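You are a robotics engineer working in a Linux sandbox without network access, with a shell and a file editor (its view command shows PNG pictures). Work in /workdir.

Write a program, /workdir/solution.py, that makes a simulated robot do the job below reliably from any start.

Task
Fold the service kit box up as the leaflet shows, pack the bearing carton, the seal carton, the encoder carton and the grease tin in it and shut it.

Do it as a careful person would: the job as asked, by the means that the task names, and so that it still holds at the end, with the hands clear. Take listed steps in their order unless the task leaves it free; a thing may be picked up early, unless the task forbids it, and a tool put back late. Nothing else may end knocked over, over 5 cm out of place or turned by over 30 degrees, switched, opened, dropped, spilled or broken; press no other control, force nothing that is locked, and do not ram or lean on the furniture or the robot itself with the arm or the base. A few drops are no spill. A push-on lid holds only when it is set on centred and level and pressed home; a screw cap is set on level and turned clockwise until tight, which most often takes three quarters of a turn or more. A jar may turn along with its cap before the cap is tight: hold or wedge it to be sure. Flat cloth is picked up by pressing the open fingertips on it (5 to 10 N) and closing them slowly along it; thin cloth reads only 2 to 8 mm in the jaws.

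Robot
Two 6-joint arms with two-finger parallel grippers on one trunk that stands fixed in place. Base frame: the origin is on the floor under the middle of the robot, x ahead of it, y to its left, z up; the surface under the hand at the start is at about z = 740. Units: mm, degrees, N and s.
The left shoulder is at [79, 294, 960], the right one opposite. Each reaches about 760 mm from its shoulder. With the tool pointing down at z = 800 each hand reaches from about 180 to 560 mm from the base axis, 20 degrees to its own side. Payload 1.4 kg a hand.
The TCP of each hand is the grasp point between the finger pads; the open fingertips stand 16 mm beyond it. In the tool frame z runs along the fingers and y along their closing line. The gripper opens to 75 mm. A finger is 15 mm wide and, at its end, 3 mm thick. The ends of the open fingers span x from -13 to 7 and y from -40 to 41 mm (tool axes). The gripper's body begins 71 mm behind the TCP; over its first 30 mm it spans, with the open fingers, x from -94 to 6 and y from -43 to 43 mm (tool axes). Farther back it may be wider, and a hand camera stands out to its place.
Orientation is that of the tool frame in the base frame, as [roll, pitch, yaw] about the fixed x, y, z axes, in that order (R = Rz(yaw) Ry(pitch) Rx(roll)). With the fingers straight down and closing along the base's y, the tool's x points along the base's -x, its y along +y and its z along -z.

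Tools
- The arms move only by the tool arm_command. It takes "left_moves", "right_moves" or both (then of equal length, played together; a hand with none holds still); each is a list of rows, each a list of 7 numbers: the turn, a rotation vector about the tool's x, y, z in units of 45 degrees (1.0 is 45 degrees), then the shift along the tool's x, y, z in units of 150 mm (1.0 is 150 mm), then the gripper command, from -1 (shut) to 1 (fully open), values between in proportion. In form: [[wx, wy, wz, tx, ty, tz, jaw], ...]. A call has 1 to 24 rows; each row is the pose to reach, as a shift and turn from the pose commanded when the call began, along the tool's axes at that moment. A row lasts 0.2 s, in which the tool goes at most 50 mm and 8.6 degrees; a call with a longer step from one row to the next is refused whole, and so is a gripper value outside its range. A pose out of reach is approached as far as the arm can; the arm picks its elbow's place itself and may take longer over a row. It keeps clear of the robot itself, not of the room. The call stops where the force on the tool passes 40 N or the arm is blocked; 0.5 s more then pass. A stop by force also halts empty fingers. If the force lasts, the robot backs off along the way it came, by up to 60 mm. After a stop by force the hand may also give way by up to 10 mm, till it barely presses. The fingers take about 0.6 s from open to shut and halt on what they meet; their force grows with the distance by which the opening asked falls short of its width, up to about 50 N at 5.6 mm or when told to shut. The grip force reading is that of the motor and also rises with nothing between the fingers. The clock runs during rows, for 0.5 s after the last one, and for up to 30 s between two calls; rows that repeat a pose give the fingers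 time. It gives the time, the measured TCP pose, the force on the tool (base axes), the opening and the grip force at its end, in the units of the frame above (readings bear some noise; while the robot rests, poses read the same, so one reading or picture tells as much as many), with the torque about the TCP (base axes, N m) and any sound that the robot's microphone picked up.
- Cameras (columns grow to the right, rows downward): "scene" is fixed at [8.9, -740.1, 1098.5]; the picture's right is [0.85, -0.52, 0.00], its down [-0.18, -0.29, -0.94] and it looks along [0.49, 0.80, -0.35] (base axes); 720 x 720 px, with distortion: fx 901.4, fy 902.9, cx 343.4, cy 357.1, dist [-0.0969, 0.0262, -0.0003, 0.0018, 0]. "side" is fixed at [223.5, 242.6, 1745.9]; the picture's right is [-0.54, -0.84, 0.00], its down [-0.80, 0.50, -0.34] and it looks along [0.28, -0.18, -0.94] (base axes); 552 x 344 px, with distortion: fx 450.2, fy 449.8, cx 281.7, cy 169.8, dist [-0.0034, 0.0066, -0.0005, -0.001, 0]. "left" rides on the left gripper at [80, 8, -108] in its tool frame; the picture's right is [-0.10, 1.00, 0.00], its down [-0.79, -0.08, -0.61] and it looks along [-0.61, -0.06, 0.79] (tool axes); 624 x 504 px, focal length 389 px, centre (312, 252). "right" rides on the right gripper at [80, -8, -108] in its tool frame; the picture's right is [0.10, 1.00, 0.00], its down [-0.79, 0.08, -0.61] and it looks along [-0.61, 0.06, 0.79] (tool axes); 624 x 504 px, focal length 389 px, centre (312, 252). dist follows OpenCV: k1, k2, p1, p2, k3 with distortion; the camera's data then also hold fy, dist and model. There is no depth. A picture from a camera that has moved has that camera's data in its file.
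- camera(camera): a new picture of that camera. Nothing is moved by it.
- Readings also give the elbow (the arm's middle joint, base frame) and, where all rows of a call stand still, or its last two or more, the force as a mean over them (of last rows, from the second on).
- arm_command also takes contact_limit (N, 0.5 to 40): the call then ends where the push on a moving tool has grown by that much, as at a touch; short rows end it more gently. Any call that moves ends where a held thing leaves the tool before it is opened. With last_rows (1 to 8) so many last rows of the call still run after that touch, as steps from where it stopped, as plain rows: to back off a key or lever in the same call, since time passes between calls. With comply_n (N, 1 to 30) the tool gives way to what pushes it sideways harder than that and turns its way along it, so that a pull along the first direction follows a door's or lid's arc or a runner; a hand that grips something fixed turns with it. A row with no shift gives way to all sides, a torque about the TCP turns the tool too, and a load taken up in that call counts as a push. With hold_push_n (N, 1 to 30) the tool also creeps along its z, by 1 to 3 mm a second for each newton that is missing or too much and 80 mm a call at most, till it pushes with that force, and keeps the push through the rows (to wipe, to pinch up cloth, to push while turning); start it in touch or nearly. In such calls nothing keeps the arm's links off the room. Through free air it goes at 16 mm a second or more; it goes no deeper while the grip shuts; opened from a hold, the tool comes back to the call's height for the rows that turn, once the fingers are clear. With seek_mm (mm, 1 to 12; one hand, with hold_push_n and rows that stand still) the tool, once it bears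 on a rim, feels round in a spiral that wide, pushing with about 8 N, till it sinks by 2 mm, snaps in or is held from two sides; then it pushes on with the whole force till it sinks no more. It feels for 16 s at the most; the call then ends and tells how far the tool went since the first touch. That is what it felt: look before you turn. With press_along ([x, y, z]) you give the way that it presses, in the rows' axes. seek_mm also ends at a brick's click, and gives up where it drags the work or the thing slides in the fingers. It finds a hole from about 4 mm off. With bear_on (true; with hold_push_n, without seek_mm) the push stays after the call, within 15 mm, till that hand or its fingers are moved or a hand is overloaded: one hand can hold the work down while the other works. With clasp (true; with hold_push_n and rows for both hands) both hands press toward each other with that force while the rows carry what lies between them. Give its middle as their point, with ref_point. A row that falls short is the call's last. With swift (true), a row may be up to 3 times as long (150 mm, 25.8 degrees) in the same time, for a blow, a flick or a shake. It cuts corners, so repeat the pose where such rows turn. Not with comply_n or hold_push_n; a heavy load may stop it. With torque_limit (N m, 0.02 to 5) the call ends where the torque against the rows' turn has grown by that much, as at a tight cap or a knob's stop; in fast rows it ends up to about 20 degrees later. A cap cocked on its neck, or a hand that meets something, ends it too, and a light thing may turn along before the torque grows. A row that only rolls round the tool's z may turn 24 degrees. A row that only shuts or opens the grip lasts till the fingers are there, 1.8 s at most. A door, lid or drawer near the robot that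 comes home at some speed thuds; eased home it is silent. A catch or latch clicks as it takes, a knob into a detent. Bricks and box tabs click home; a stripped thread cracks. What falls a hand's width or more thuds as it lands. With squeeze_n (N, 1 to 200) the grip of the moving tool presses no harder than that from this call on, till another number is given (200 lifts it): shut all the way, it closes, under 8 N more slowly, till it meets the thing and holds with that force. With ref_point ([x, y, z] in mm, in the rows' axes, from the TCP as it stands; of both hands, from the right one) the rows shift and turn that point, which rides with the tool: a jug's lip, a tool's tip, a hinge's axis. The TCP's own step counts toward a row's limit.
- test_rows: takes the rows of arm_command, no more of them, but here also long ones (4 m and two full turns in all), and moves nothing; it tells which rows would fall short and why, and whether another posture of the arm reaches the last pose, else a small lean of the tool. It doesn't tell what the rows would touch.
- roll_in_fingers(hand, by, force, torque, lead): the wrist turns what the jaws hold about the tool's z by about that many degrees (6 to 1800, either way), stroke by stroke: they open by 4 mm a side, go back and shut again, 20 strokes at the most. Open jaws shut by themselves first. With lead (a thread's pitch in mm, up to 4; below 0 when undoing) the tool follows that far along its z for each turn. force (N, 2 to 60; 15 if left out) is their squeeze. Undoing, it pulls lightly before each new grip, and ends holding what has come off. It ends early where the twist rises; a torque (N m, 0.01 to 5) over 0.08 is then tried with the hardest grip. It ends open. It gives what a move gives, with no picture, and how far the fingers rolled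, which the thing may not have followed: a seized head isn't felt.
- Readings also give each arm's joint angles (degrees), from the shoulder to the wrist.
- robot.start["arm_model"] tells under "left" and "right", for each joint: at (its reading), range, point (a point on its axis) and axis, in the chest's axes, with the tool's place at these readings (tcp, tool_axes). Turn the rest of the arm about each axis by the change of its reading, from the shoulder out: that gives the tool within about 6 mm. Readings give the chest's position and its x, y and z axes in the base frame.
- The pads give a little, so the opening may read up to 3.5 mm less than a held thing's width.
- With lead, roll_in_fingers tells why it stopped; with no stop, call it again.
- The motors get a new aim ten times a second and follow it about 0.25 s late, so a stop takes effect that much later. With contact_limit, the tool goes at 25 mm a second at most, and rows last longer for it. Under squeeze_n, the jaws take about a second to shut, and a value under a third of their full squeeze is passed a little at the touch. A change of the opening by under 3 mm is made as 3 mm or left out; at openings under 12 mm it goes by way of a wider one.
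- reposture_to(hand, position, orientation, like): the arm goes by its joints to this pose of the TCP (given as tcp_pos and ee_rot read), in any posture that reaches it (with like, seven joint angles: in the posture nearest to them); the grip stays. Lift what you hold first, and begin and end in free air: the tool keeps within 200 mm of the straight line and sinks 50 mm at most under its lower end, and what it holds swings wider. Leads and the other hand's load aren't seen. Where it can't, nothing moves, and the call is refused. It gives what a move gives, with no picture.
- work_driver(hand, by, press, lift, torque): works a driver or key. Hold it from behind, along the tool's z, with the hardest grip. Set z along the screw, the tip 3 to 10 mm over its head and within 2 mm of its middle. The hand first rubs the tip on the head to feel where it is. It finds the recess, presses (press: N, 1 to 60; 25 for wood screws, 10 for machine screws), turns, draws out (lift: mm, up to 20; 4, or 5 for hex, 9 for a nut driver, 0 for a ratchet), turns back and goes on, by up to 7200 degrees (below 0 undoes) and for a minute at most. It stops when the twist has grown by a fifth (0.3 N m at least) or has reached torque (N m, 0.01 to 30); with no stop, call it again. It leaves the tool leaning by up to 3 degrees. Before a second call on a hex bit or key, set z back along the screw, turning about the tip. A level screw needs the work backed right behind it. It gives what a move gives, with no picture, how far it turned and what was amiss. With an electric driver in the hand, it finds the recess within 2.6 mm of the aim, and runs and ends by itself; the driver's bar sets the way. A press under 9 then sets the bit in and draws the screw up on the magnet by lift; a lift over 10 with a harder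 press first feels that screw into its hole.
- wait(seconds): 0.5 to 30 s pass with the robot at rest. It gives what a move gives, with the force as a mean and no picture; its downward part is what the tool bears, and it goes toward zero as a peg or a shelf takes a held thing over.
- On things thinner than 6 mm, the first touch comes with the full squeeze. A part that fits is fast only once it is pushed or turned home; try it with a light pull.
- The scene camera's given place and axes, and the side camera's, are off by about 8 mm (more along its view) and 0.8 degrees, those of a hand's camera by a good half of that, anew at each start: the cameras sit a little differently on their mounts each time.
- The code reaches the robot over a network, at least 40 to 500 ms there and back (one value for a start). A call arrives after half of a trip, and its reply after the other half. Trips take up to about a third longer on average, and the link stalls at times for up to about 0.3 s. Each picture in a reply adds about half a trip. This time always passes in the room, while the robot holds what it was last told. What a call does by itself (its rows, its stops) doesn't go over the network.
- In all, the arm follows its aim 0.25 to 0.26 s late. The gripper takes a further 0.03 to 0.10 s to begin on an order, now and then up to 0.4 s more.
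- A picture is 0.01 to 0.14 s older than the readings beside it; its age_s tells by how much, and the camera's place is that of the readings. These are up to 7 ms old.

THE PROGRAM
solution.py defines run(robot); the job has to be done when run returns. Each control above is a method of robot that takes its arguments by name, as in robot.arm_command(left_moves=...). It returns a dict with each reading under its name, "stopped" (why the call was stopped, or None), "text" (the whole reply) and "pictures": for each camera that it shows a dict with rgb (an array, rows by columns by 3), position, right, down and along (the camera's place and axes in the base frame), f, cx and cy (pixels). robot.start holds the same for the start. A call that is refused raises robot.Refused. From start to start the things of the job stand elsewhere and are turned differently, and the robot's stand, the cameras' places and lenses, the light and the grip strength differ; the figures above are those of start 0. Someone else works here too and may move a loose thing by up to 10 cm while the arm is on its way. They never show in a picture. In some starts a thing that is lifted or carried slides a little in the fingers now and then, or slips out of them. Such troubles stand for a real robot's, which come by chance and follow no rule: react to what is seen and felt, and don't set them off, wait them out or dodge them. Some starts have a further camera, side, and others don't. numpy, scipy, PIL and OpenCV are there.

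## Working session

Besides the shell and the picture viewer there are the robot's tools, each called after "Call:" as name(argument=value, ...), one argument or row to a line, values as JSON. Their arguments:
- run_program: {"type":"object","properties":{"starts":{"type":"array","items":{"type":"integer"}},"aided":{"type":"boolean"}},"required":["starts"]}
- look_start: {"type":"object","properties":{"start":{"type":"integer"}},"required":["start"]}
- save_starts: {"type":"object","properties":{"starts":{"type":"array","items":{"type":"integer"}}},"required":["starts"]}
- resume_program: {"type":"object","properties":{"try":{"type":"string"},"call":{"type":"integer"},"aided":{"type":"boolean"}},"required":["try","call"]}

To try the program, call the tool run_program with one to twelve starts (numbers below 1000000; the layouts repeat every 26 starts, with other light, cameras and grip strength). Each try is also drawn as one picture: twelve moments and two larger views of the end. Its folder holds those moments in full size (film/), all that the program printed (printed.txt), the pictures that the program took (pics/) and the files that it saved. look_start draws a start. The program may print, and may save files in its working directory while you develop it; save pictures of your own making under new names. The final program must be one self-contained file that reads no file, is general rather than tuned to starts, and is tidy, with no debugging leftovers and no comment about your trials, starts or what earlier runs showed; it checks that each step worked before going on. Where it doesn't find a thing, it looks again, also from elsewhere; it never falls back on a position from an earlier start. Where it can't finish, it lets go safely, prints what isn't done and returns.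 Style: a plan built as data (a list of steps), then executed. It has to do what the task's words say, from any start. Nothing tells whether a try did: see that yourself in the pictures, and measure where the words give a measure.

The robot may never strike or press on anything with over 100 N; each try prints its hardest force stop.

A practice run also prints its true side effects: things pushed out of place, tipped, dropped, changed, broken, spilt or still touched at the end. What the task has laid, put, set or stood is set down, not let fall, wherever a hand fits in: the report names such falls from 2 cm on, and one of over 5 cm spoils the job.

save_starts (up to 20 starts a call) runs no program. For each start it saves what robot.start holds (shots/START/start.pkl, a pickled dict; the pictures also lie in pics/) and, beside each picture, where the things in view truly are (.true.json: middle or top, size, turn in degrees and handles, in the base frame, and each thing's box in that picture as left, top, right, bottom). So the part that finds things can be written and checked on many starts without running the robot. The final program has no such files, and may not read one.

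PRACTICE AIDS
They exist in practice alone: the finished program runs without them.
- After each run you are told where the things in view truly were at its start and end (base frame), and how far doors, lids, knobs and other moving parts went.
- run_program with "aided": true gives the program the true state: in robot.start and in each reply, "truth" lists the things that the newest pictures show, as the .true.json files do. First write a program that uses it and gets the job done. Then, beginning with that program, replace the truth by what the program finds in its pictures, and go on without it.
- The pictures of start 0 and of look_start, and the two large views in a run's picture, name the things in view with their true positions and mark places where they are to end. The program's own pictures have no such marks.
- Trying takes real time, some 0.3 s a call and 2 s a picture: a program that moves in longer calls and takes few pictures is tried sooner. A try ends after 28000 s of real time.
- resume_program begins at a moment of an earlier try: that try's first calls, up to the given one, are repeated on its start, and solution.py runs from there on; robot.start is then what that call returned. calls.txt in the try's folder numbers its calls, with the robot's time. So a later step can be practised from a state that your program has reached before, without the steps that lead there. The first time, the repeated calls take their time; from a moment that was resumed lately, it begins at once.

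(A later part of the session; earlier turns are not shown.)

```bash
cd /workdir/dev; cat p7e_pack.py p7f_main.py; cat ../tmp/t8.py
```

```text
# ------------------------------------------------------------------ packing

CELLS = {"bearing carton": (-40, -33), "seal carton": (40, -29), "encoder carton": (-39, 33), "grease tin": (42, 36)}
CARRY_LEANS = (-20, 0, 15, 30, 40, 48)
PAD = vec(-1, 0, 9)


def rake(job, name):
    """Draw a thing nearer that the jaws cannot get round: the shut fingers lie over its far edge."""
    thing, ways = job.things[name], []
    for hand, lean, spin in product(HANDS, (40, 46, 52, 57, 62), (0, -45, 45, -90, 90)):
        toward = heading(ARM_BASE[hand] - thing.centre)
        inward = rot(EZ, toward) @ EX
        behind = Goal(thing.centre - (thing.half[0] + 12) * inward, tool_axes(toward, lean) @ rot(EZ, spin), 0)
        drawn = behind.shifted(140 * inward, force=-3 * EZ)
        ways.append(Way(hand, [behind.shifted(35 * EZ), behind, drawn, drawn.slack().shifted(60 * EZ)], lean / 10 - 4))
    way = job.plan(ways, job.box, [name])[0]
    job.make_room(way)
    job.travel(way.hand, way.goals[0])
    shift, (_, behind, drawn, lifted) = job.aim(way.hand, way.goals[0]), way.goals
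    job.move(way.hand, behind.shifted(shift, force=drawn.force), drawn.shifted(shift), step=10)
    job.move(way.hand, lifted)
    job.rest(way.hand)


class Pack(Step):
    """Put a thing down in its corner of the box."""

    def done(self, job):
        """It lies in the box, clear of where the wings and the flap will come."""
        if self.name not in job.things:
            return False
        thing = job.things[self.name]
        points = corners((-1, 1), (-1, 1), [0]) * thing.half * (0.8 if "tin" in self.name else 1) @ thing.axes.T + thing.centre
        return bool((np.abs((points - job.box.at(0, 4)) @ job.box.axes)[:, :2] < (83, 72)).all())

    def creases(self):
        return {}

    def progress(self, job):
        return 0.0

    def spoilt(self, job):
        return not self.done(job)

    def prepare(self, job):
        job.find(self.name)
        if not rank(job.body, self.pickers(job), job.blocks([self.name]), job.edge):
            rake(job, self.name)
            job.find(self.name)

    def outcome(self, box):
        return box

    @staticmethod
    def astride(foot, facing, lean, jaw):
        """The middle of the pads over a place, and the fingertips just clear of it."""
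        axes = tool_axes(facing, lean)
        return Goal(foot + (3.5 + (axes @ (PAD - tip_point(lean)))[2]) * EZ, axes, jaw, PAD)

    def grasp(self, thing, turn, lean):
        return self.astride(thing.centre - thing.half[2] * EZ, heading(thing.axes[:, 0]) + turn, lean, OPEN)

    def pickers(self, job):
        thing, ways, round_ = job.things[self.name], [], "tin" in self.name
        for turn, lean, hand in product(range(0, 360, 15), CARRY_LEANS, HANDS):
            width, askew = 2 * thing.half[int((turn + 45) % 180 < 90)], 0 if round_ else abs(wrap(4 * turn)) / 4
            if width < 55 and askew < 20:
                down = self.grasp(thing, turn, lean)
                ways.append(Way(hand, [down.shifted(85 * EZ), down], abs(lean - 5) / 60 + askew / 10, (turn, lean, width)))
        return ways

    def workers(self, job, box):
        ways = []
        for facing, lean, hand in product(range(0, 360, 90), CARRY_LEANS, HANDS):
            down = self.astride(box.at(*CELLS[self.name]), box.yaw + facing, lean, 60)
            ways.append(Way(hand, [down.shifted(85 * EZ), down], 0.5 * ("encoder" in self.name and facing % 180 > 0), (facing, lean)))
        return ways

    def choose(self, job, box):
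        picks, places = job.plan(self.pickers(job), job.box, [self.name]), job.plan(self.workers(job, box), box, CELLS)
        tilt = lambda a, b: abs(a.detail[1] - b.detail[1])
        pairs = [(a, b) for a, b in product(picks, places) if a.hand == b.hand and tilt(a, b) <= 20]
        if not pairs:
            raise Trouble("it cannot be both taken and set down")
        pick, place = min(pairs, key=lambda pair: pair[0].cost + pair[1].cost + tilt(*pair) / 8)
        return replace(pick, cost=0.0), place

    def act(self, job, pick, place):
        hand, arm, (turn, lean, width), cell = pick.hand, job.arms[pick.hand], pick.detail, CELLS[self.name]
        before = job.things[self.name]
        job.travel(hand, pick.goals[0])
        if not job.spot(self.name, job.look(hand), before.centre, 60):
            raise Trouble("it is not where it was")
        thing = job.things[self.name]
        turned = wrap(2 * (heading(thing.axes[:, 0]) - heading(before.axes[:, 0]))) / 2
        if thing.half[0] - thing.half[1] < 3:
            turned, width = wrap(4 * turned) / 4, 2 * thing.half[0]
        if np.linalg.norm(thing.centre - before.centre) > 25 or abs(turned) > 20:
            raise Trouble("it has moved")
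        down = self.grasp(replace(thing, axes=before.axes), turn + turned, lean)
        down = down.shifted(job.aim(hand, down.shifted(24 * EZ)))
        job.move(hand, down, step=15)
        job.move(hand, replace(down, jaw=0), hold=3, squeeze_n=20)
        job.note("  gripped", arm.width, width, arm.at(down.offset).round(), arm.load.round(1))
        if abs(arm.width - width) > 9:
            raise Trouble("the fingers did not close on it")
        job.held[hand] = self.name
        job.move(hand, down.shifted(85 * EZ, jaw=0), carrying=True)
        job.travel(hand, replace(place.goals[0], jaw=0))
        job.look(hand)
        facing, leaning = place.detail
        down = self.astride(job.box.at(*cell, 25 * sind(abs(lean - leaning))), job.box.yaw + facing, leaning, 0)
        down = down.shifted(job.aim(hand, down.shifted(60 * EZ)))
        job.move(hand, down.shifted(10 * EZ), replace(down, force=-5 * EZ), step=15, carrying=True)
        job.note("  set", arm.width, (arm.at(down.offset) - job.box.at(*cell, 4)).round(), arm.load.round(1))
        job.held[hand] = None
        job.move(hand, replace(down, jaw=width + 12), hold=2)
        job.move(hand, down.shifted(85 * EZ, jaw=width + 12))
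        if not job.spot(self.name, job.look(hand), down.point, 90):
            raise Trouble("it is not seen in the box")
        job.note("  at", ((job.things[self.name].centre - job.box.at(0, 0)) @ job.box.axes).round())


# ----------------------------------------------------------------- the plan

ATTEMPTS = 12  # at one step
SETBACKS = 6  # attempts in a row that gain nothing


def make_plan(job):
    """The steps in the leaflet's order, but that the lid's wings and flap are creased while it lies flat.
    If no side is in easy reach, one of these comes first: the blank is then slid by it."""
    near, far = "-+" if cosd(job.box.yaw) > 0 else "+-"
    sides = [[Pinch(name, 35, STARTED), Fold(name, 66, 55)] for name in ("side" + near, "side" + far)]
    rims = [[Pinch(name, 35, STARTED), Fold(name, *angles)]
            for name, angles in (("wing" + far, (87, 83, 172)), ("wing" + near, (87, 83, 172)), ("flap", (68, 60, 130)))]
    ease = {steps[0].name: sum(effort(job, step, job.box)[0] for step in steps) for steps in sides + rims}
    easiest = lambda steps: ease[steps[0].name]
    sides.sort(key=easiest)
    plan = list(min(rims, key=easiest)) if easiest(sides[0]) > 2 * GOOD_ENOUGH else []
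    plan += sides[0] + sides[1] + [Press(steps[0].name, 89, 85) for steps in sides]
    plan += [Twist(f"{end} ear{mark}", 91, 80) for end in ("front", "back") for mark in (near, far)]
    plan += [Curl("top", 25, 21), Hoist("front", 28, 18), Roll("inner", 100, 90)]
    plan += sum(rims, []) + [Peel("back", 15, 11), Raise("back", 35, 27)]
    return plan + [Pack(name) for name in CELLS] + [Shut("lid", 90)]


def attempt(job, steps):
    """Try the first of the steps once."""
    step, before = steps[0], steps[0].progress(job)
    job.whim = 0.8 * max(step.setbacks - 1, 0)
    try:
        step.prepare(job)
        step.act(job, *arrange(job, steps, step.comfort + 3 * bool(step.tries) * (step.setbacks != 3)))
    finally:
        step.tries += 1
        step.setbacks = step.setbacks + 1 if step.progress(job) < before + 3 else 0


def carry_out(job, plan):
    """Do the steps in their order, and go back to one whose work has come undone. Returns those that are left undone."""
    k, troubles = 0, 0
    while k < len(plan) and troubles <= SETBACKS:
        step = plan[k]
        try:
            if troubles:
                job.review(step.creases())
                k = next((j for j in range(k) if plan[j].spoilt(job)), k)
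            if plan[k].done(job):
                k, troubles = k + 1, 0
                job.ck()
            elif plan[k].tries < ATTEMPTS and plan[k].setbacks < SETBACKS:
                attempt(job, plan[k:])
                troubles = 0
            else:
                break
        except Trouble as trouble:
            print(f"{step}: {trouble}")
            job.note("TROUBLE", step, trouble)
            job.let_go()
            troubles += 1
    return plan[k:]
exec(open('/workdir/dev/dry.py').read())
job=dry(14)
def stop(h,g): print(h,g.point,g.axes[:,2],g.axes[:,0]); raise Trouble('ok')
job.travel=stop; job.make_room=lambda w:print(w.cost)
try: rake(job,'seal carton')
except Trouble as e: print(e)
for run,n,name,cell in (('113_start0',858,'encoder carton',(-39,33)),('113_start22',917,'bearing carton',(-40,-33)),('113_start22',859,'seal carton',None)):
    R=Replay(run); d,cams,kw,T,n1=pickle.load(open(f'{R.dir}/look_{n}.pkl','rb')); j=R.job(); set_state(j,d); R.n=n
    vs=[j.belief.view(c) for c in cams]; j.belief.follow(vs,{},2); v=vs[0]
    near=j.box.at(*cell) if cell else j.things[name].centre
    print(name,j.spot(name,vs,near,90),j.things[name].centre,T[name]['centre'],heading(j.things[name].axes[:,0]),T[name]['yaw'])
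```

```bash
cd /workdir/dev; cat p7_job.py
```

```text
# ----------------------------------------------------------------- the job

LEVEL = vec(1, 1, 0)
LOST = 0.25  # the misfit above which the box is searched for
# Where the left hand looks round from: its place, its camera's side, its lean and its roll. The right hand mirrors it.
SURVEY = (((390, 150, 990), 180, 20, 0), ((330, 280, 990), 235, 15, 0), ((330, 240, 900), 120, 5, -15), ((400, 130, 880), 190, 12, -25))


class Job:
    """The robot, what it believes about the room, and the moves that all steps share."""

    def __init__(self, robot):
        self.body = Body(robot)
        self.arms = self.body.arms
        self.belief = Belief(self.body)
        self.fixed = [name for name in robot.start["pictures"] if name not in HANDS]
        self.things, self.held, self.edge = {}, {}, 0.0
        self.whim, self.chance = 0.0, np.random.default_rng(0)

    @property
    def box(self):
        return self.belief.box

    def look(self, *cameras, folds=None, moved=2.0):
        """See where the box is, which may have moved a little, and how far the creases named in `folds` are folded.
        If the pictures speak against the result, the fixed cameras are asked too, and then the box is searched for."""
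        belief, folds = self.belief, folds or {}
        views = [belief.view(name) for name in dict.fromkeys(cameras + ("scene",) * bool(folds))]
        before = belief.x.copy(), belief.cov.copy()
        if belief.follow(views, folds, moved) < LOST:
            return views
        views += [belief.view(name) for name in self.fixed if name not in [view.name for view in views]]
        for searching, span, turn in (([], 0, 0), ([v for v in views if v.name in self.fixed], 140, 40), (views, 400, 80)):
            belief.x, belief.cov = before[0].copy(), before[1].copy()
            if searching:
                belief.search(searching, [self.box], span, turn)
            if belief.follow(views, folds, 5) < LOST:
                return views
        belief.x, belief.cov = before
        belief.refresh(views)
        raise Trouble("the box does not look as it should")

    def lookouts(self, places):
        """Take the hands to such of the places as are free, one after another."""
        for (place, facing, lean, roll), (hand, s) in product(places, zip(HANDS, (1, -1))):
            goal = Goal(vec(*place) * (1, s, 1), tool_axes(s * facing, lean, s * roll), OPEN, np.zeros(3))
            if rank(self.body, [Way(hand, [goal])], self.blocks(), self.edge) and self.go(hand, self.arms[hand].joints_for(goal), OPEN):
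                yield hand

    def look_round(self):
        """Pictures from the survey's places."""
        for hand in self.lookouts(SURVEY):
            view = self.belief.view(hand)
            self.belief.fit(view, (40, 24, 16, 10, 6, 4, 3))
            self.belief.refresh([view])
            yield view

    def review(self, creases):
        """After trouble: see with all cameras where the box lies and what became of its creases."""
        views = self.look(*self.fixed, *self.lookouts(SURVEY[:1]), folds=creases, moved=8)
        self.belief.recheck(views, [name for name in PANELS if name not in (*named(creases), *self.belief.fast)])

    def survey(self):
        """Find the blank, learn from it how far the arms and cameras are off, and find what else is on the table."""
        belief = self.belief
        views = [belief.view(name, picture) for name, picture in self.body.robot.start["pictures"].items()]
        belief.search(views, [Box(vec(430, 0), yaw) for yaw in (0, 180)], 260, 88)
        views += self.look_round()
        belief.refresh(views)
        self.edge = table_edge(views)
        self.things["leaflet"] = find_leaflet(views, self.edge)
        for name in SIZES:
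            self.spot(name, views)
        return views

    def spot(self, name, views, near=WORK_MIDDLE, span=640):
        """Note where pictures show a thing. False if they don't."""
        thing = find_thing(views, name, near, span, TABLE)
        if thing and self.box.holds(thing.centre):
            thing = find_thing(views, name, thing.centre, 12, TABLE + CARD)
        if thing:
            self.things[name] = thing
        return bool(thing)

    def find(self, name):
        """Find a thing anew: from where the cameras are, and else from the survey's places."""
        if not self.spot(name, [self.belief.view(camera) for camera in (*self.fixed, *HANDS)]):
            if not any(self.spot(name, [view]) for view in self.look_round()):
                raise Trouble("it is not found")

    def blocks(self, without=(), box=None):
        things = [block for name, block in self.things.items() if name not in without]
        return panel_blocks(box or self.box, without) + things

    def plan(self, ways, box, without=()):
        """The feasible ways, the best first. After several failures chance has a say, so that another one is tried."""
        ways = [replace(w, cost=w.cost + self.whim * self.chance.random()) for w in ways]
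        ways = rank(self.body, ways, self.blocks(without, box), self.edge)
        if not ways:
            raise Trouble("it is out of reach")
        return ways

    def go(self, hand, end, jaw):
        """The jaws close before the way, or open after it."""
        arm, held = self.arms[hand], self.held.get(hand)
        blocks, narrow = [replace(b, half=b.half + 22 * bool(held)) for b in self.blocks([held])], min(jaw, arm.jaw)
        way = route(self.body, hand, end, arm.width if held else narrow, blocks)
        if way is None:
            return False
        stops = [(inverse(hand, *arm.commanded), narrow)] * int(narrow < arm.jaw) + [(q, narrow) for q in way]
        if not self.body.play({hand: stops + [(end, jaw)] * int(narrow < jaw)}, carrying=bool(held)):
            raise Trouble(f"the {hand} arm was stopped on its way")
        arm.settle()
        return True

    def rest(self, hand):
        arm = self.arms[hand]
        if np.abs(inverse(hand, *arm.commanded) - REST[hand]).max() > 1:
            if not self.go(hand, REST[hand], arm.jaw if self.held.get(hand) else OPEN):
                raise Trouble(f"the {hand} arm has no clear way back")

    def travel(self, hand, goal):
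        """Through free air to a goal."""
        end = self.arms[hand].joints_for(goal)
        if not self.go(hand, end, goal.jaw):
            self.rest(hand)
            if not self.go(hand, end, goal.jaw):
                raise Trouble(f"the {hand} arm has no clear way there")
        self.arms[hand].goal = goal

    def make_room(self, way):
        """Take the other arm back if it stands near where this one is to work."""
        idle = self.arms[other(way.hand)]
        if ball_gaps(way.balls, balls(idle.name, idle.q, idle.jaw)).min() < 70:
            self.rest(idle.name)

    def approach(self, way):
        """Go to where a way begins, and see whether the box still lies as it did."""
        before = self.box
        self.travel(way.hand, way.goals[0])
        self.look(way.hand)
        if before.distance(self.box) > 25:
            raise Trouble("the box is not where it was")

    def move(self, hand, *goals, **options):
        self.follow({hand: goals}, **options)

    def follow(self, paths, **options):
        if not self.body.follow(paths, **options):
            raise Trouble(self.body.reply["stopped"] or "a pose was out of reach")

    def land(self, hand, touching, pressing):
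        """Come down gently on something hard."""
        self.move(hand, touching.shifted(6 * EZ), step=15)
        self.move(hand, touching, touching.toward(pressing, 0.4), step=5)
        self.move(hand, pressing, step=12)

    def miss(self, hand, goal):
        return goal.point - self.arms[hand].at(goal.offset)

    def aim(self, hand, goal, within=1.2):
        """Go to a goal and take out what the joints' friction leaves. Returns that correction."""
        arm, told = self.arms[hand], goal
        self.move(hand, goal, step=20)
        for _ in range(2):
            miss = self.miss(hand, goal)
            if np.linalg.norm(miss) < within:
                break
            if np.linalg.norm(miss) > 35:
                raise Trouble(f"the {hand} hand does not get to its place")
            told = told.shifted(0.8 * miss, axes=turned_by(0.6 * turn_of(goal.axes @ arm.pose()[1].T)) @ told.axes)
            self.move(hand, told)
        return told.point - goal.point

    def track(self, goals, shifts, gain=0.6, **options):
        """Go to one goal a hand. `shifts` gathers what the hands named in it fall short by."""
        self.follow({h: [g.shifted(shifts.get(h, 0))] for h, g in goals.items()}, **options)
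        for h in shifts.keys() & goals.keys():
            shift = shifts[h] + gain * self.miss(h, goals[h])
            shifts[h] = shift * 25 / max(np.linalg.norm(shift), 25)

    def let_go(self):
        """Set down what is held, ease off, open and take both hands back."""
        for hand, arm in self.arms.items():
            arm.commanded = (arm.read_tcp, arm.read_axes)
            arm.settle()
            if self.held.pop(hand, None) and arm.width > 20:
                self.body.move(hand, arm.goal.shifted((TABLE - arm.at()[2]) * EZ), step=10, contact_limit=12)
            eased, rise = replace(arm.goal, jaw=min(arm.width + 40, OPEN)), np.clip(TABLE + 150 - arm.at()[2], 0, 90)
            back = eased.shifted(-0.5 * rise * eased.axes[:, 2])
            self.body.move(hand, eased, eased, back, back.shifted(0.6 * rise * EZ))
        for hand in HANDS + HANDS:
            with suppress(Trouble):
                self.go(hand, REST[hand], OPEN)


@dataclass
class Step:
    """A line of the plan. It offers ways for a working hand and for a helping one, does its work by the
    best of them, and is done when its panel stays folded by `least` degrees. It aims at `angle`."""
    name: str
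    angle: float = 0.0
    least: float = 0.0
    tries = setbacks = 0
    comfort = 4.5  # the cost of its ways above which a better place for the box is sought

    def __str__(self):
        return f"{type(self).__name__.lower()} {self.name}"

    def progress(self, job):
        return job.box.angles[self.name]

    def done(self, job):
        return self.progress(job) > self.least

    def spoilt(self, job):
        """Whether its work has come undone again."""
        return self.progress(job) < min(self.least - 8, 55)

    def outcome(self, box):
        return box.folded({self.name: max(self.angle, box.angles[self.name])})

    def touched(self):
        return family(self.name)

    def creases(self):
        """The creases that it bends, and the angles between which they may come to rest."""
        return {self.name: (-5, 110)}

    def prepare(self, job):
        pass

    def helpers(self, job, box):
        return []

    def mismatch(self, worker, helper):
        return 0.0

    def choose(self, job, box):
        workers, helpers = job.plan(self.workers(job, box), box, self.touched()), self.helpers(job, box)
        if not helpers:
            return workers[:1]
        return best_pair(workers[:30], self.rank_helpers(job, helpers, box), self.mismatch)

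    def rank_helpers(self, job, ways, box):
        return job.plan(ways, box)


class Crease:
    """A place on a crease, and the hand's stance over it: jaws across the crease."""

    def __init__(self, box, name, along, camera=1, lean=0.0):
        panel = PANELS[name]
        r, t = box.frames()[panel.parent]
        self.name, self.stance, self.camera, self.lean = name, (along, camera, lean), camera, lean
        self.point = r @ (panel.pivot + along * np.abs(panel.axis)) + t
        self.axis, self.up = r @ panel.axis, r[:, 2]
        self.out = np.cross(self.up, self.axis)
        self.upright = np.column_stack([camera * self.axis, -camera * self.out, -self.up]) @ rot(EY, -lean)

    def on(self, box):
        return Crease(box, self.name, *self.stance)

    def ray(self, angle):
        return self.out * cosd(angle) + self.up * sind(angle)

    def axes(self, roll):
        """The hand's body rolls toward the inside of the fold."""
        return rot(self.axis, roll) @ self.upright

    def inner_tip(self, width):
        return tip_point(self.lean, self.camera * width / 2)

    def outer_tip(self, width):
        return tip_point(self.lean, -self.camera * width / 2)


def stances(box, name, places, leans=(-25, -10, 0, 15, 30, 42)):
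    for along, camera, lean in product(places, (1, -1), leans):
        crease = Crease(box, name, along, camera, lean)
        for hand in HANDS:
            yield hand, crease, 0.4 * abs(lean - 10) / 30


def crease_moment(name, angle):
    """N mm that it takes to fold a crease this far."""
    length = np.ptp(PANELS[name].outline @ PANELS[name].axis)
    stiffness = 0.025 if name == "top" else 0.04 if PANELS[name].axis[0] else 0.092
    return length * min(stiffness * min(angle, 0.38 * angle + 10.5), 2.0)


SPRING_BACK = 0.65  # the share of a fold beyond its elastic part that stays


def overfold(rest):
    """How far a crease has to go for it to spring back to `rest`."""
    return rest / SPRING_BACK + 17


# ----------------------------------------------------------- holding the box

def tip_point(lean, across=0.0):
    """The corner of the fingertips that touches first."""
    return vec(np.interp(lean, (-5, 5), (-5, 6)), across, TIP)


def pin_ways(box, spots, push=np.zeros(3)):
    """Ways to press the open fingertips on card that lies flat. A spot is u, v and the force."""
    ways = []
    for facing, lean in product(range(0, 360, 24), (-20, 0, 18, 32, 43)):
        axes = tool_axes(box.yaw + facing, lean)
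        for (u, v, weight), hand in product(spots, HANDS):
            down = Goal(box.at(u, v), axes, OPEN, tip_point(lean), -weight * EZ)
            ways.append(Way(hand, [down.slack().shifted(75 * EZ), bracing(down, push), down], abs(lean - 10) / 100, (u, v)))
    return ways


def pin(job, way):
    job.approach(way)
    down = replace(way.goals[-1], point=job.box.at(*way.detail))
    job.move(way.hand, down.slack().shifted(8 * EZ), down.slack(), down, step=20)
    miss = job.miss(way.hand, down)
    if abs(miss[2]) > 12:
        raise Trouble("the holding hand did not land on the card")
    return down.shifted(-miss * LEVEL)


def unpin(job, hand, down):
    job.move(hand, down.slack(), down.slack().shifted(75 * EZ), step=40)


def bracing(down, force):
    """The holding hand's goal while the other one pushes on the box with `force`."""
    return replace(down, force=down.force - 0.7 * force * LEVEL)


def braced(job, hand, path, shift, down, **options):
    """One hand works while the other one holds against it. Returns how far the first falls short."""
    job.follow({hand: [g.shifted(shift) for g in path], other(hand): [bracing(down, g.force) for g in path]}, **options)
    return job.miss(hand, path[-1])


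UPRIGHT, ASTRIDE = 12.0, 44.0


def wall_grip(crease, box, jaw, beyond=0.0):
    """Fingers on both faces of a standing wall. They hold it up to `beyond` degrees nearer to upright."""
    crease, angle = crease.on(box), min(box.angles[crease.name] + beyond, 90)
    return Goal(crease.point + 24 * crease.ray(angle), crease.axes(angle - 90), jaw)


def drawn_back(goal, by, jaw=36):
    return goal.shifted(-by * goal.axes[:, 2], jaw=jaw)


def hold_ways(box, places):
    ways = []
    for name in places:
        for hand, crease, cost in stances(box, name, places[name]):
            grip = wall_grip(crease, box, ASTRIDE, UPRIGHT)
            ways.append(Way(hand, [drawn_back(grip, 60, ASTRIDE), grip], cost, crease))
    return ways


def hold(job, way):
    """Take the box by a wall. Returns the hand's goal."""
    job.approach(way)
    grip = wall_grip(way.detail, job.box, ASTRIDE, UPRIGHT)
    grip = grip.shifted(job.aim(way.hand, drawn_back(grip, 40, ASTRIDE)))
    job.move(way.hand, grip, step=20)
    job.move(way.hand, replace(grip, jaw=0), hold=3, squeeze_n=35)
    return replace(grip, jaw=0)


def release(job, hand, grip):
    job.move(hand, grip.slack(), *(drawn_back(grip.slack(), by, ASTRIDE) for by in (0, 0, 60)))
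```

```bash
cd /workdir/dev; cat p1_math.py p1b_shape.py p2_robot.py
```

```text
import math
import re
from contextlib import suppress
from dataclasses import dataclass, field, fields, replace
from functools import partial
from itertools import product

import cv2
import numpy as np
from scipy.spatial.transform import Rotation

EX, EY, EZ = np.eye(3)
HANDS = ("left", "right")


# ---------------------------------------------------------------- geometry

def vec(*values):
    return np.array(values, float)


def unit(v):
    return np.asarray(v, float) / np.linalg.norm(v)


def sind(a):
    return np.sin(np.radians(a))


def cosd(a):
    return np.cos(np.radians(a))


def rot(axis, degrees):
    """Rotation matrix about a unit axis; an array of angles gives a stack."""
    x, y, z = axis
    k = np.array([[0, -z, y], [z, 0, -x], [-y, x, 0.0]])
    a = np.radians(degrees)[..., None, None]
    return np.eye(3) + np.sin(a) * k + (1 - np.cos(a)) * (k @ k)


def turn_of(matrix):
    return np.degrees(Rotation.from_matrix(matrix).as_rotvec())


def turned_by(turn):
    return Rotation.from_rotvec(np.radians(turn)).as_matrix()


def wrap(degrees):
    return (degrees + 180.0) % 360.0 - 180.0


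def heading(v):
    return math.degrees(math.atan2(v[1], v[0]))


def corners(*ranges):
    return np.array(list(product(*ranges)), float)


def apply(matrices, vectors):
    return np.einsum("...ij,...j->...i", matrices, vectors)


def tool_axes(facing, lean=0.0, roll=0.0):
    """Fingers down with the camera side toward the heading `facing`. The hand's body
    then leans toward the camera side by `lean`, and to the left of it by `roll`."""
    return rot(EZ, facing) @ rot(EX, -roll) @ rot(EY, lean) @ np.diag([1.0, -1.0, -1.0])


# -------------------------------------------------------------- kinematics

ARM_BASE = {"left": vec(60, 300, 960), "right": vec(60, -300, 960)}
SHOULDER_OFFSET, UPPER_ARM, WRIST_LINK = 20.0, 264.0, 74.0
FOREARM = vec(245, 0, 60)
WRIST_IN_TOOL = vec(-44, 0, -166.3)
TOOL_AT_REST = np.diag([-1.0, 1.0, -1.0])
JOINT_LOW = vec(-145, -88, 29, -88, -88, -118)
JOINT_HIGH = vec(145, 118, 175, 88, 88, 118)
JOINT_STIFFNESS = vec(80, 80, 80, 20, 10, 10)  # N m / rad
WRIST_TORQUE = 3.3  # N m that a wrist joint can exert


def chain(hand, q):
    """Places and axes of the six joints, and the pose of the TCP."""
    q = np.asarray(q, float)
    r1 = rot(EZ, q[..., 0])
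    r2 = r1 @ rot(EY, q[..., 1])
    r3 = r2 @ rot(EY, q[..., 2] - 90)
    r4 = r3 @ rot(EY, q[..., 3] - 90)
    r5 = r4 @ rot(EX, -q[..., 4])
    axes = r5 @ rot(EZ, -q[..., 5]) @ TOOL_AT_REST
    shoulder = ARM_BASE[hand] + SHOULDER_OFFSET * r1[..., 0]
    elbow = shoulder + UPPER_ARM * r2[..., 2]
    knuckle = elbow + r3 @ FOREARM
    wrist = knuckle - WRIST_LINK * r4[..., 2]
    places = np.stack([ARM_BASE[hand] + 0 * wrist, shoulder, elbow, knuckle, wrist, wrist], -2)
    pitch = r1[..., 1]
    spins = np.stack([r1[..., 2], pitch, pitch, pitch, -r4[..., 0], -r5[..., 2]], -2)
    return places, spins, wrist - axes @ WRIST_IN_TOOL, axes


def forward(hand, q):
    return chain(hand, q)[2:]


def inverse(hand, tcp, axes):
    """Joint angles for a pose. Beyond reach the elbow angle runs on below its range."""
    w = tcp + axes @ WRIST_IN_TOOL - ARM_BASE[hand]
    q1 = np.degrees(np.arctan2(w[..., 1], w[..., 0]))
    m = rot(EZ, -q1) @ axes @ TOOL_AT_REST
    q5 = np.degrees(np.arcsin(np.clip(m[..., 1, 2], -1, 1)))
    pitch = np.degrees(np.arctan2(m[..., 0, 2], m[..., 2, 2]))
    q6 = np.degrees(np.arctan2(-m[..., 1, 0], m[..., 1, 1]))
    out = np.hypot(w[..., 0], w[..., 1]) - SHOULDER_OFFSET + WRIST_LINK * sind(pitch)
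    up = w[..., 2] + WRIST_LINK * cosd(pitch)
    fore, span = np.linalg.norm(FOREARM), np.hypot(out, up)
    cos_bend = (span ** 2 - UPPER_ARM ** 2 - fore ** 2) / (2 * UPPER_ARM * fore)
    bend = np.degrees(np.arccos(np.clip(cos_bend, -1, 1)))
    q2 = np.degrees(np.arctan2(out, up) - np.arctan2(fore * sind(bend), UPPER_ARM + fore * cosd(bend)))
    q3 = bend + heading(FOREARM[::2])
    q4 = wrap(pitch + 180 - q2 - q3)
    return np.stack([q1, q2, q3 - np.maximum(span - UPPER_ARM - fore, 0) / 3, q4, q5, q6], -1)


def joint_room(q):
    """Degrees left to the nearest end of a joint's range."""
    return np.minimum(q - JOINT_LOW, JOINT_HIGH - q).min(-1)


def yielding(hand, q, point, force, moment):
    """How far the joints give under a load, and how far that takes the TCP."""
    places, spins, tcp, _ = chain(hand, q)
    turns = (apply(np.cross(spins, point[..., None, :] - places), force) / 1000 + apply(spins, moment)) / JOINT_STIFFNESS
    give = (np.cross(spins, tcp[..., None, :] - places) * turns[..., None]).sum(-2)
    return np.degrees(turns), np.linalg.norm(give, axis=-1)


# ------------------------------------------------------ the robot's shape
# The arm is a string of balls. Finger and hand balls are given as x, (y,) z, radius in the tool frame.

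TIP_BALLS = np.array([(1, 13, 2), (3, 3, 3), (-12, 4, 3), (2, -8, 4), (-22, -6, 4)], float)
FINGER_BALLS = np.array([(1, -19, 5), (-1, -31, 7), (-4, -46, 10), (-36, -18, 5), (-52, -30, 6),
                         (-70, -42, 7), (-87, -48, 8), (-22, -30, 7), (-30, -46, 10), (-55, -48, 9)], float)
HAND_BALLS = np.array([(x, y, -78, 14) for x in (-80, -56, -32, -8) for y in (-30, 0, 30)]
                      + [(-44, 0, z, 32) for z in (-112, -140, -168)]
                      + [(15, 0, -128, 10), (48, 0, -128, 10), (84, 0, -124, 22)], float)
JAW_BALLS = np.array([(x, s, z, r) for group in (TIP_BALLS, FINGER_BALLS) for x, z, r in group for s in (-1, 1)])
RADII = np.r_[JAW_BALLS[:, 3], HAND_BALLS[:, 3], [36] * 3, [30] * 2, [38], [31] * 6, [40] * 2, [35] * 6]
TIPS, FINGERS, HAND, UPPER = np.s_[:10], np.s_[10:30], np.s_[:51], np.s_[-8:]
BEYOND_TIPS, BEYOND_FINGERS, BELOW_ELBOW = np.s_[10:], np.s_[30:], np.s_[:54]
OUTERMOST = np.r_[2, 3, 14, 15, 22, 23, 30, 32, 33, 35, 36, 38, 39, 41:59]


def balls(hand, q, jaw):
    places, spins, tcp, axes = chain(hand, q)
    shoulder, elbow, knuckle, wrist = (places[..., k, :] for k in (1, 2, 3, 4))
    out = -spins[..., 4, :]
    crank = elbow + rot(EZ, q[..., 0]) @ rot(EY, q[..., 1] + q[..., 2] - 90) @ vec(60, 0, 60)
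    tool = np.broadcast_to(np.vstack([JAW_BALLS, HAND_BALLS])[:, :3], q.shape[:-1] + (48, 3)).copy()
    tool[..., :30, 1] *= np.asarray(jaw)[..., None] / 2 + JAW_BALLS[:, 3]
    arm = [wrist + d * out for d in (10, 42, 72)] + [wrist + 60 * out + s * (knuckle - wrist - 60 * out) for s in (0.35, 0.7)]
    arm += [knuckle + s * (crank - knuckle) for s in np.arange(7) / 7] + [crank]
    arm += [elbow + s * (shoulder - elbow) for s in np.arange(7) / 6]
    return np.concatenate([tool @ np.swapaxes(axes, -1, -2) + tcp[..., None, :], np.stack(arm, -2)], -2)


def ball_gaps(a, b, part_a=np.s_[:], part_b=np.s_[:]):
    """The narrowest gap between two strings of balls."""
    a, b = a[..., part_a, :].astype(np.float32), b[..., part_b, :].astype(np.float32)
    squares = (a * a).sum(-1)[..., None] + (b * b).sum(-1)[..., None, :] - 2 * a @ np.swapaxes(b, -1, -2)
    return (np.sqrt(np.maximum(squares, 0)) - (RADII[part_a, None] + RADII[part_b]).astype(np.float32)).min((-1, -2))


def trunk_gap(points):
    """The gap to the space that the robot keeps free round its stand."""
    front = np.where(np.arange(len(RADII)) < len(JAW_BALLS), 176, 160)[BELOW_ELBOW]
    ahead, above = points[..., BELOW_ELBOW, 0] - front, points[..., BELOW_ELBOW, 2] - 920
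    return (np.hypot(np.maximum(ahead, 0), np.maximum(above, 0)) - RADII[BELOW_ELBOW]).min(-1)


# ------------------------------------------------------------------ motion

OPEN, TIP = 75.0, 16.0
WORK_MIDDLE = vec(400, 0, 750)
MOST_GIVE = 102.0  # an arm that trails its command by much more counts as blocked


def true_pose(hand, q, error):
    """The TCP's pose, given the errors of the six readings and of the arm's mount."""
    tcp, axes = forward(hand, q + error[:6])
    tilt = turned_by(error[9:12])
    return (tcp - WORK_MIDDLE) @ tilt.T + WORK_MIDDLE + error[6:9], tilt @ axes


class Trouble(Exception):
    """A step did not go as planned."""


@dataclass
class Goal:
    """A point of the tool, where it is to be, and the force it is to exert there."""
    point: np.ndarray
    axes: np.ndarray
    jaw: float
    offset: np.ndarray = field(default_factory=lambda: vec(0, 0, TIP))
    force: np.ndarray = field(default_factory=lambda: np.zeros(3))
    moment: np.ndarray = field(default_factory=lambda: np.zeros(3))

    @property
    def tcp(self):
        return self.point - apply(self.axes, self.offset)

    @classmethod
    def stack(cls, goals):
        return cls(*(np.array([getattr(g, f.name) for g in goals], float) for f in fields(cls)))

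    def slack(self, **changes):
        return replace(self, force=0 * self.force, moment=0 * self.moment, **changes)

    def shifted(self, by, **changes):
        return replace(self, point=self.point + by, **changes)

    def toward(self, other, share):
        mix = lambda a, b: a + (b - a) * share
        offset = mix(self.offset, other.offset)
        axes = self.axes @ turned_by(turn_of(self.axes.T @ other.axes) * share)
        return Goal(mix(self.point, other.point), axes, mix(self.jaw, other.jaw), offset,
                    mix(self.force, other.force), mix(self.moment, other.moment))


class Arm:
    """One arm: what it was last told, what it reads, and how far the readings are off."""

    def __init__(self, name, reply):
        self.name = name
        self.error = np.zeros(12)
        self.read(reply)
        self.commanded = (self.read_tcp, self.read_axes)
        self.jaw = min(self.width, OPEN)
        self.settle()

    def read(self, reply):
        get = lambda key: np.array(reply[f"{self.name}_{key}"], float)
        self.read_tcp = get("tcp_pos")
        self.read_axes = Rotation.from_euler("xyz", get("ee_rot"), degrees=True).as_matrix()
        self.q = inverse(self.name, self.read_tcp, self.read_axes)
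        self.width, self.grip = float(get("grip_width")), float(get("finger_force"))
        self.load = get("ft_force")

    def pose(self):
        return true_pose(self.name, self.q, self.error)

    def at(self, offset=(0, 0, TIP)):
        tcp, axes = self.pose()
        return tcp + axes @ np.asarray(offset, float)

    def settle(self):
        """Take the commanded pose as the start of the next path."""
        tcp, axes = true_pose(self.name, inverse(self.name, *self.commanded), self.error)
        self.goal = Goal(tcp + TIP * axes[:, 2], axes, self.jaw)

    def demands(self, goal):
        """The joint readings at a goal, how much farther the joints are sent for its force, and the way that this asks of the TCP."""
        back = turned_by(-self.error[9:])
        tcp, point = ((p - WORK_MIDDLE - self.error[6:9]) @ back.T + WORK_MIDDLE for p in (goal.tcp, goal.point))
        q = inverse(self.name, tcp, back @ goal.axes)
        turns, give = yielding(self.name, q, point, goal.force, goal.moment)
        return q - self.error[:6], turns * (MOST_GIVE / np.maximum(give, MOST_GIVE))[..., None], give

    def joints_for(self, goal):
        return sum(self.demands(goal)[:2])


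class Body:
    """Both arms and the cameras."""

    def __init__(self, robot):
        self.robot = robot
        self.reply = robot.start
        self.arms = {h: Arm(h, robot.start) for h in HANDS}
        self.sounds = []

    def picture(self, camera):
        return self.robot.camera(camera=camera)["pictures"][camera]

    def stay(self, hand, reply):
        """Command the pose that a hand reads, so that its next rows begin from a known one."""
        with suppress(self.robot.Refused):
            self.robot.reposture_to(hand=hand, position=reply[f"{hand}_tcp_pos"], orientation=reply[f"{hand}_ee_rot"],
                                    like=reply[f"{hand}_joint angles"])

    def paced(self, stops, step, turn):
        """Rows through the stops, given as (joint angles, jaw) per hand, none of them too long."""
        rows = {h: [(inverse(h, *self.arms[h].commanded), self.arms[h].jaw)] for h in stops}
        for k in range(max(map(len, stops.values()))):
            legs = {h: (rows[h][-1], s[min(k, len(s) - 1)]) for h, s in stops.items()}
            count = 1
            for h, ((a, _), (b, _)) in legs.items():
                tcp, axes = forward(h, np.clip(np.linspace(a, b, 21), JOINT_LOW, JOINT_HIGH))
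                turns = turn_of(axes[:-1].transpose(0, 2, 1) @ axes[1:])
                count = max(count, math.ceil(20 * np.linalg.norm(np.diff(tcp, axis=0), axis=1).max() / step),
                            math.ceil(20 * np.linalg.norm(turns, axis=1).max() / turn))
            for h, ((a, jaw_a), (b, jaw_b)) in legs.items():
                rows[h] += zip(np.linspace(a, b, count + 1)[1:], np.linspace(jaw_a, jaw_b, count + 1)[1:])
        return {h: r[1:] for h, r in rows.items()}

    def play(self, stops, step=45.0, turn=8.0, carrying=False, **options):
        """Run the hands through their stops together. True if they got to the end."""
        while all(stops.values()):
            rows, moves, last = self.paced(stops, step, turn), {}, {}
            for h, r in rows.items():
                tcp0, axes0 = self.arms[h].commanded
                moves[f"{h}_moves"] = []
                for q, jaw in r[:24]:
                    tcp, axes = forward(h, np.clip(q, JOINT_LOW, JOINT_HIGH))
                    row = [*turn_of(axes0.T @ axes) / 45, *axes0.T @ (tcp - tcp0) / 150,
                           np.clip(2 * jaw / OPEN - 1, -1, 1)]
                    moves[f"{h}_moves"].append([float(x) for x in row])
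                    last[h] = (tcp, axes), jaw
            self.reply = reply = self.robot.arm_command(**moves, **options)
            self.sounds += re.findall(r"click|thud|crack", "".join(re.findall(r"heard:.*", reply["text"])))
            short = [h for h in rows if f"{h} hand out of reach" in reply["text"]]
            for h, arm in self.arms.items():
                arm.read(reply)
                if h in rows:
                    arm.commanded, arm.jaw = last[h]
                    if reply["stopped"] or h in short:
                        arm.commanded = (arm.read_tcp, arm.read_axes)
            for h in short * (not reply["stopped"]):
                self.stay(h, reply)
            slipped = re.search(r"row (\d+).*held thing left", reply["stopped"] or "")
            if short or reply["stopped"] and (carrying or not slipped):
                for h in rows:
                    self.arms[h].settle()
                return False
            done = min(int(slipped[1]), len(r) - 1) if slipped else 24
            stops = {h: r[done:] for h, r in rows.items()}
        return True

    def follow(self, paths, step=30.0, turn=6.0, hold=0, **options):
        """Move the hands through their goals together, on straight lines."""
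        stops = {h: [] for h in paths}
        for k in range(max(map(len, paths.values()))):
            legs = {h: (self.arms[h].goal, p[min(k, len(p) - 1)]) for h, p in paths.items()}
            count = 1
            for h, (a, b) in legs.items():
                (p0, r0), (p1, r1) = (forward(h, self.arms[h].joints_for(g)) for g in (a, b))
                count = max(count, math.ceil(np.linalg.norm(p1 - p0) / step),
                            math.ceil(np.linalg.norm(turn_of(r0.T @ r1)) / turn))
            for h, (a, b) in legs.items():
                goals = [a.toward(b, (i + 1) / count) for i in range(count)]
                stops[h] += [(self.arms[h].joints_for(g), g.jaw) for g in goals]
                self.arms[h].goal = b
        return self.play({h: s + s[-1:] * hold for h, s in stops.items()}, 48.0, 8.4, **options)

    def move(self, hand, *goals, **options):
        return self.follow({hand: goals}, **options)
```

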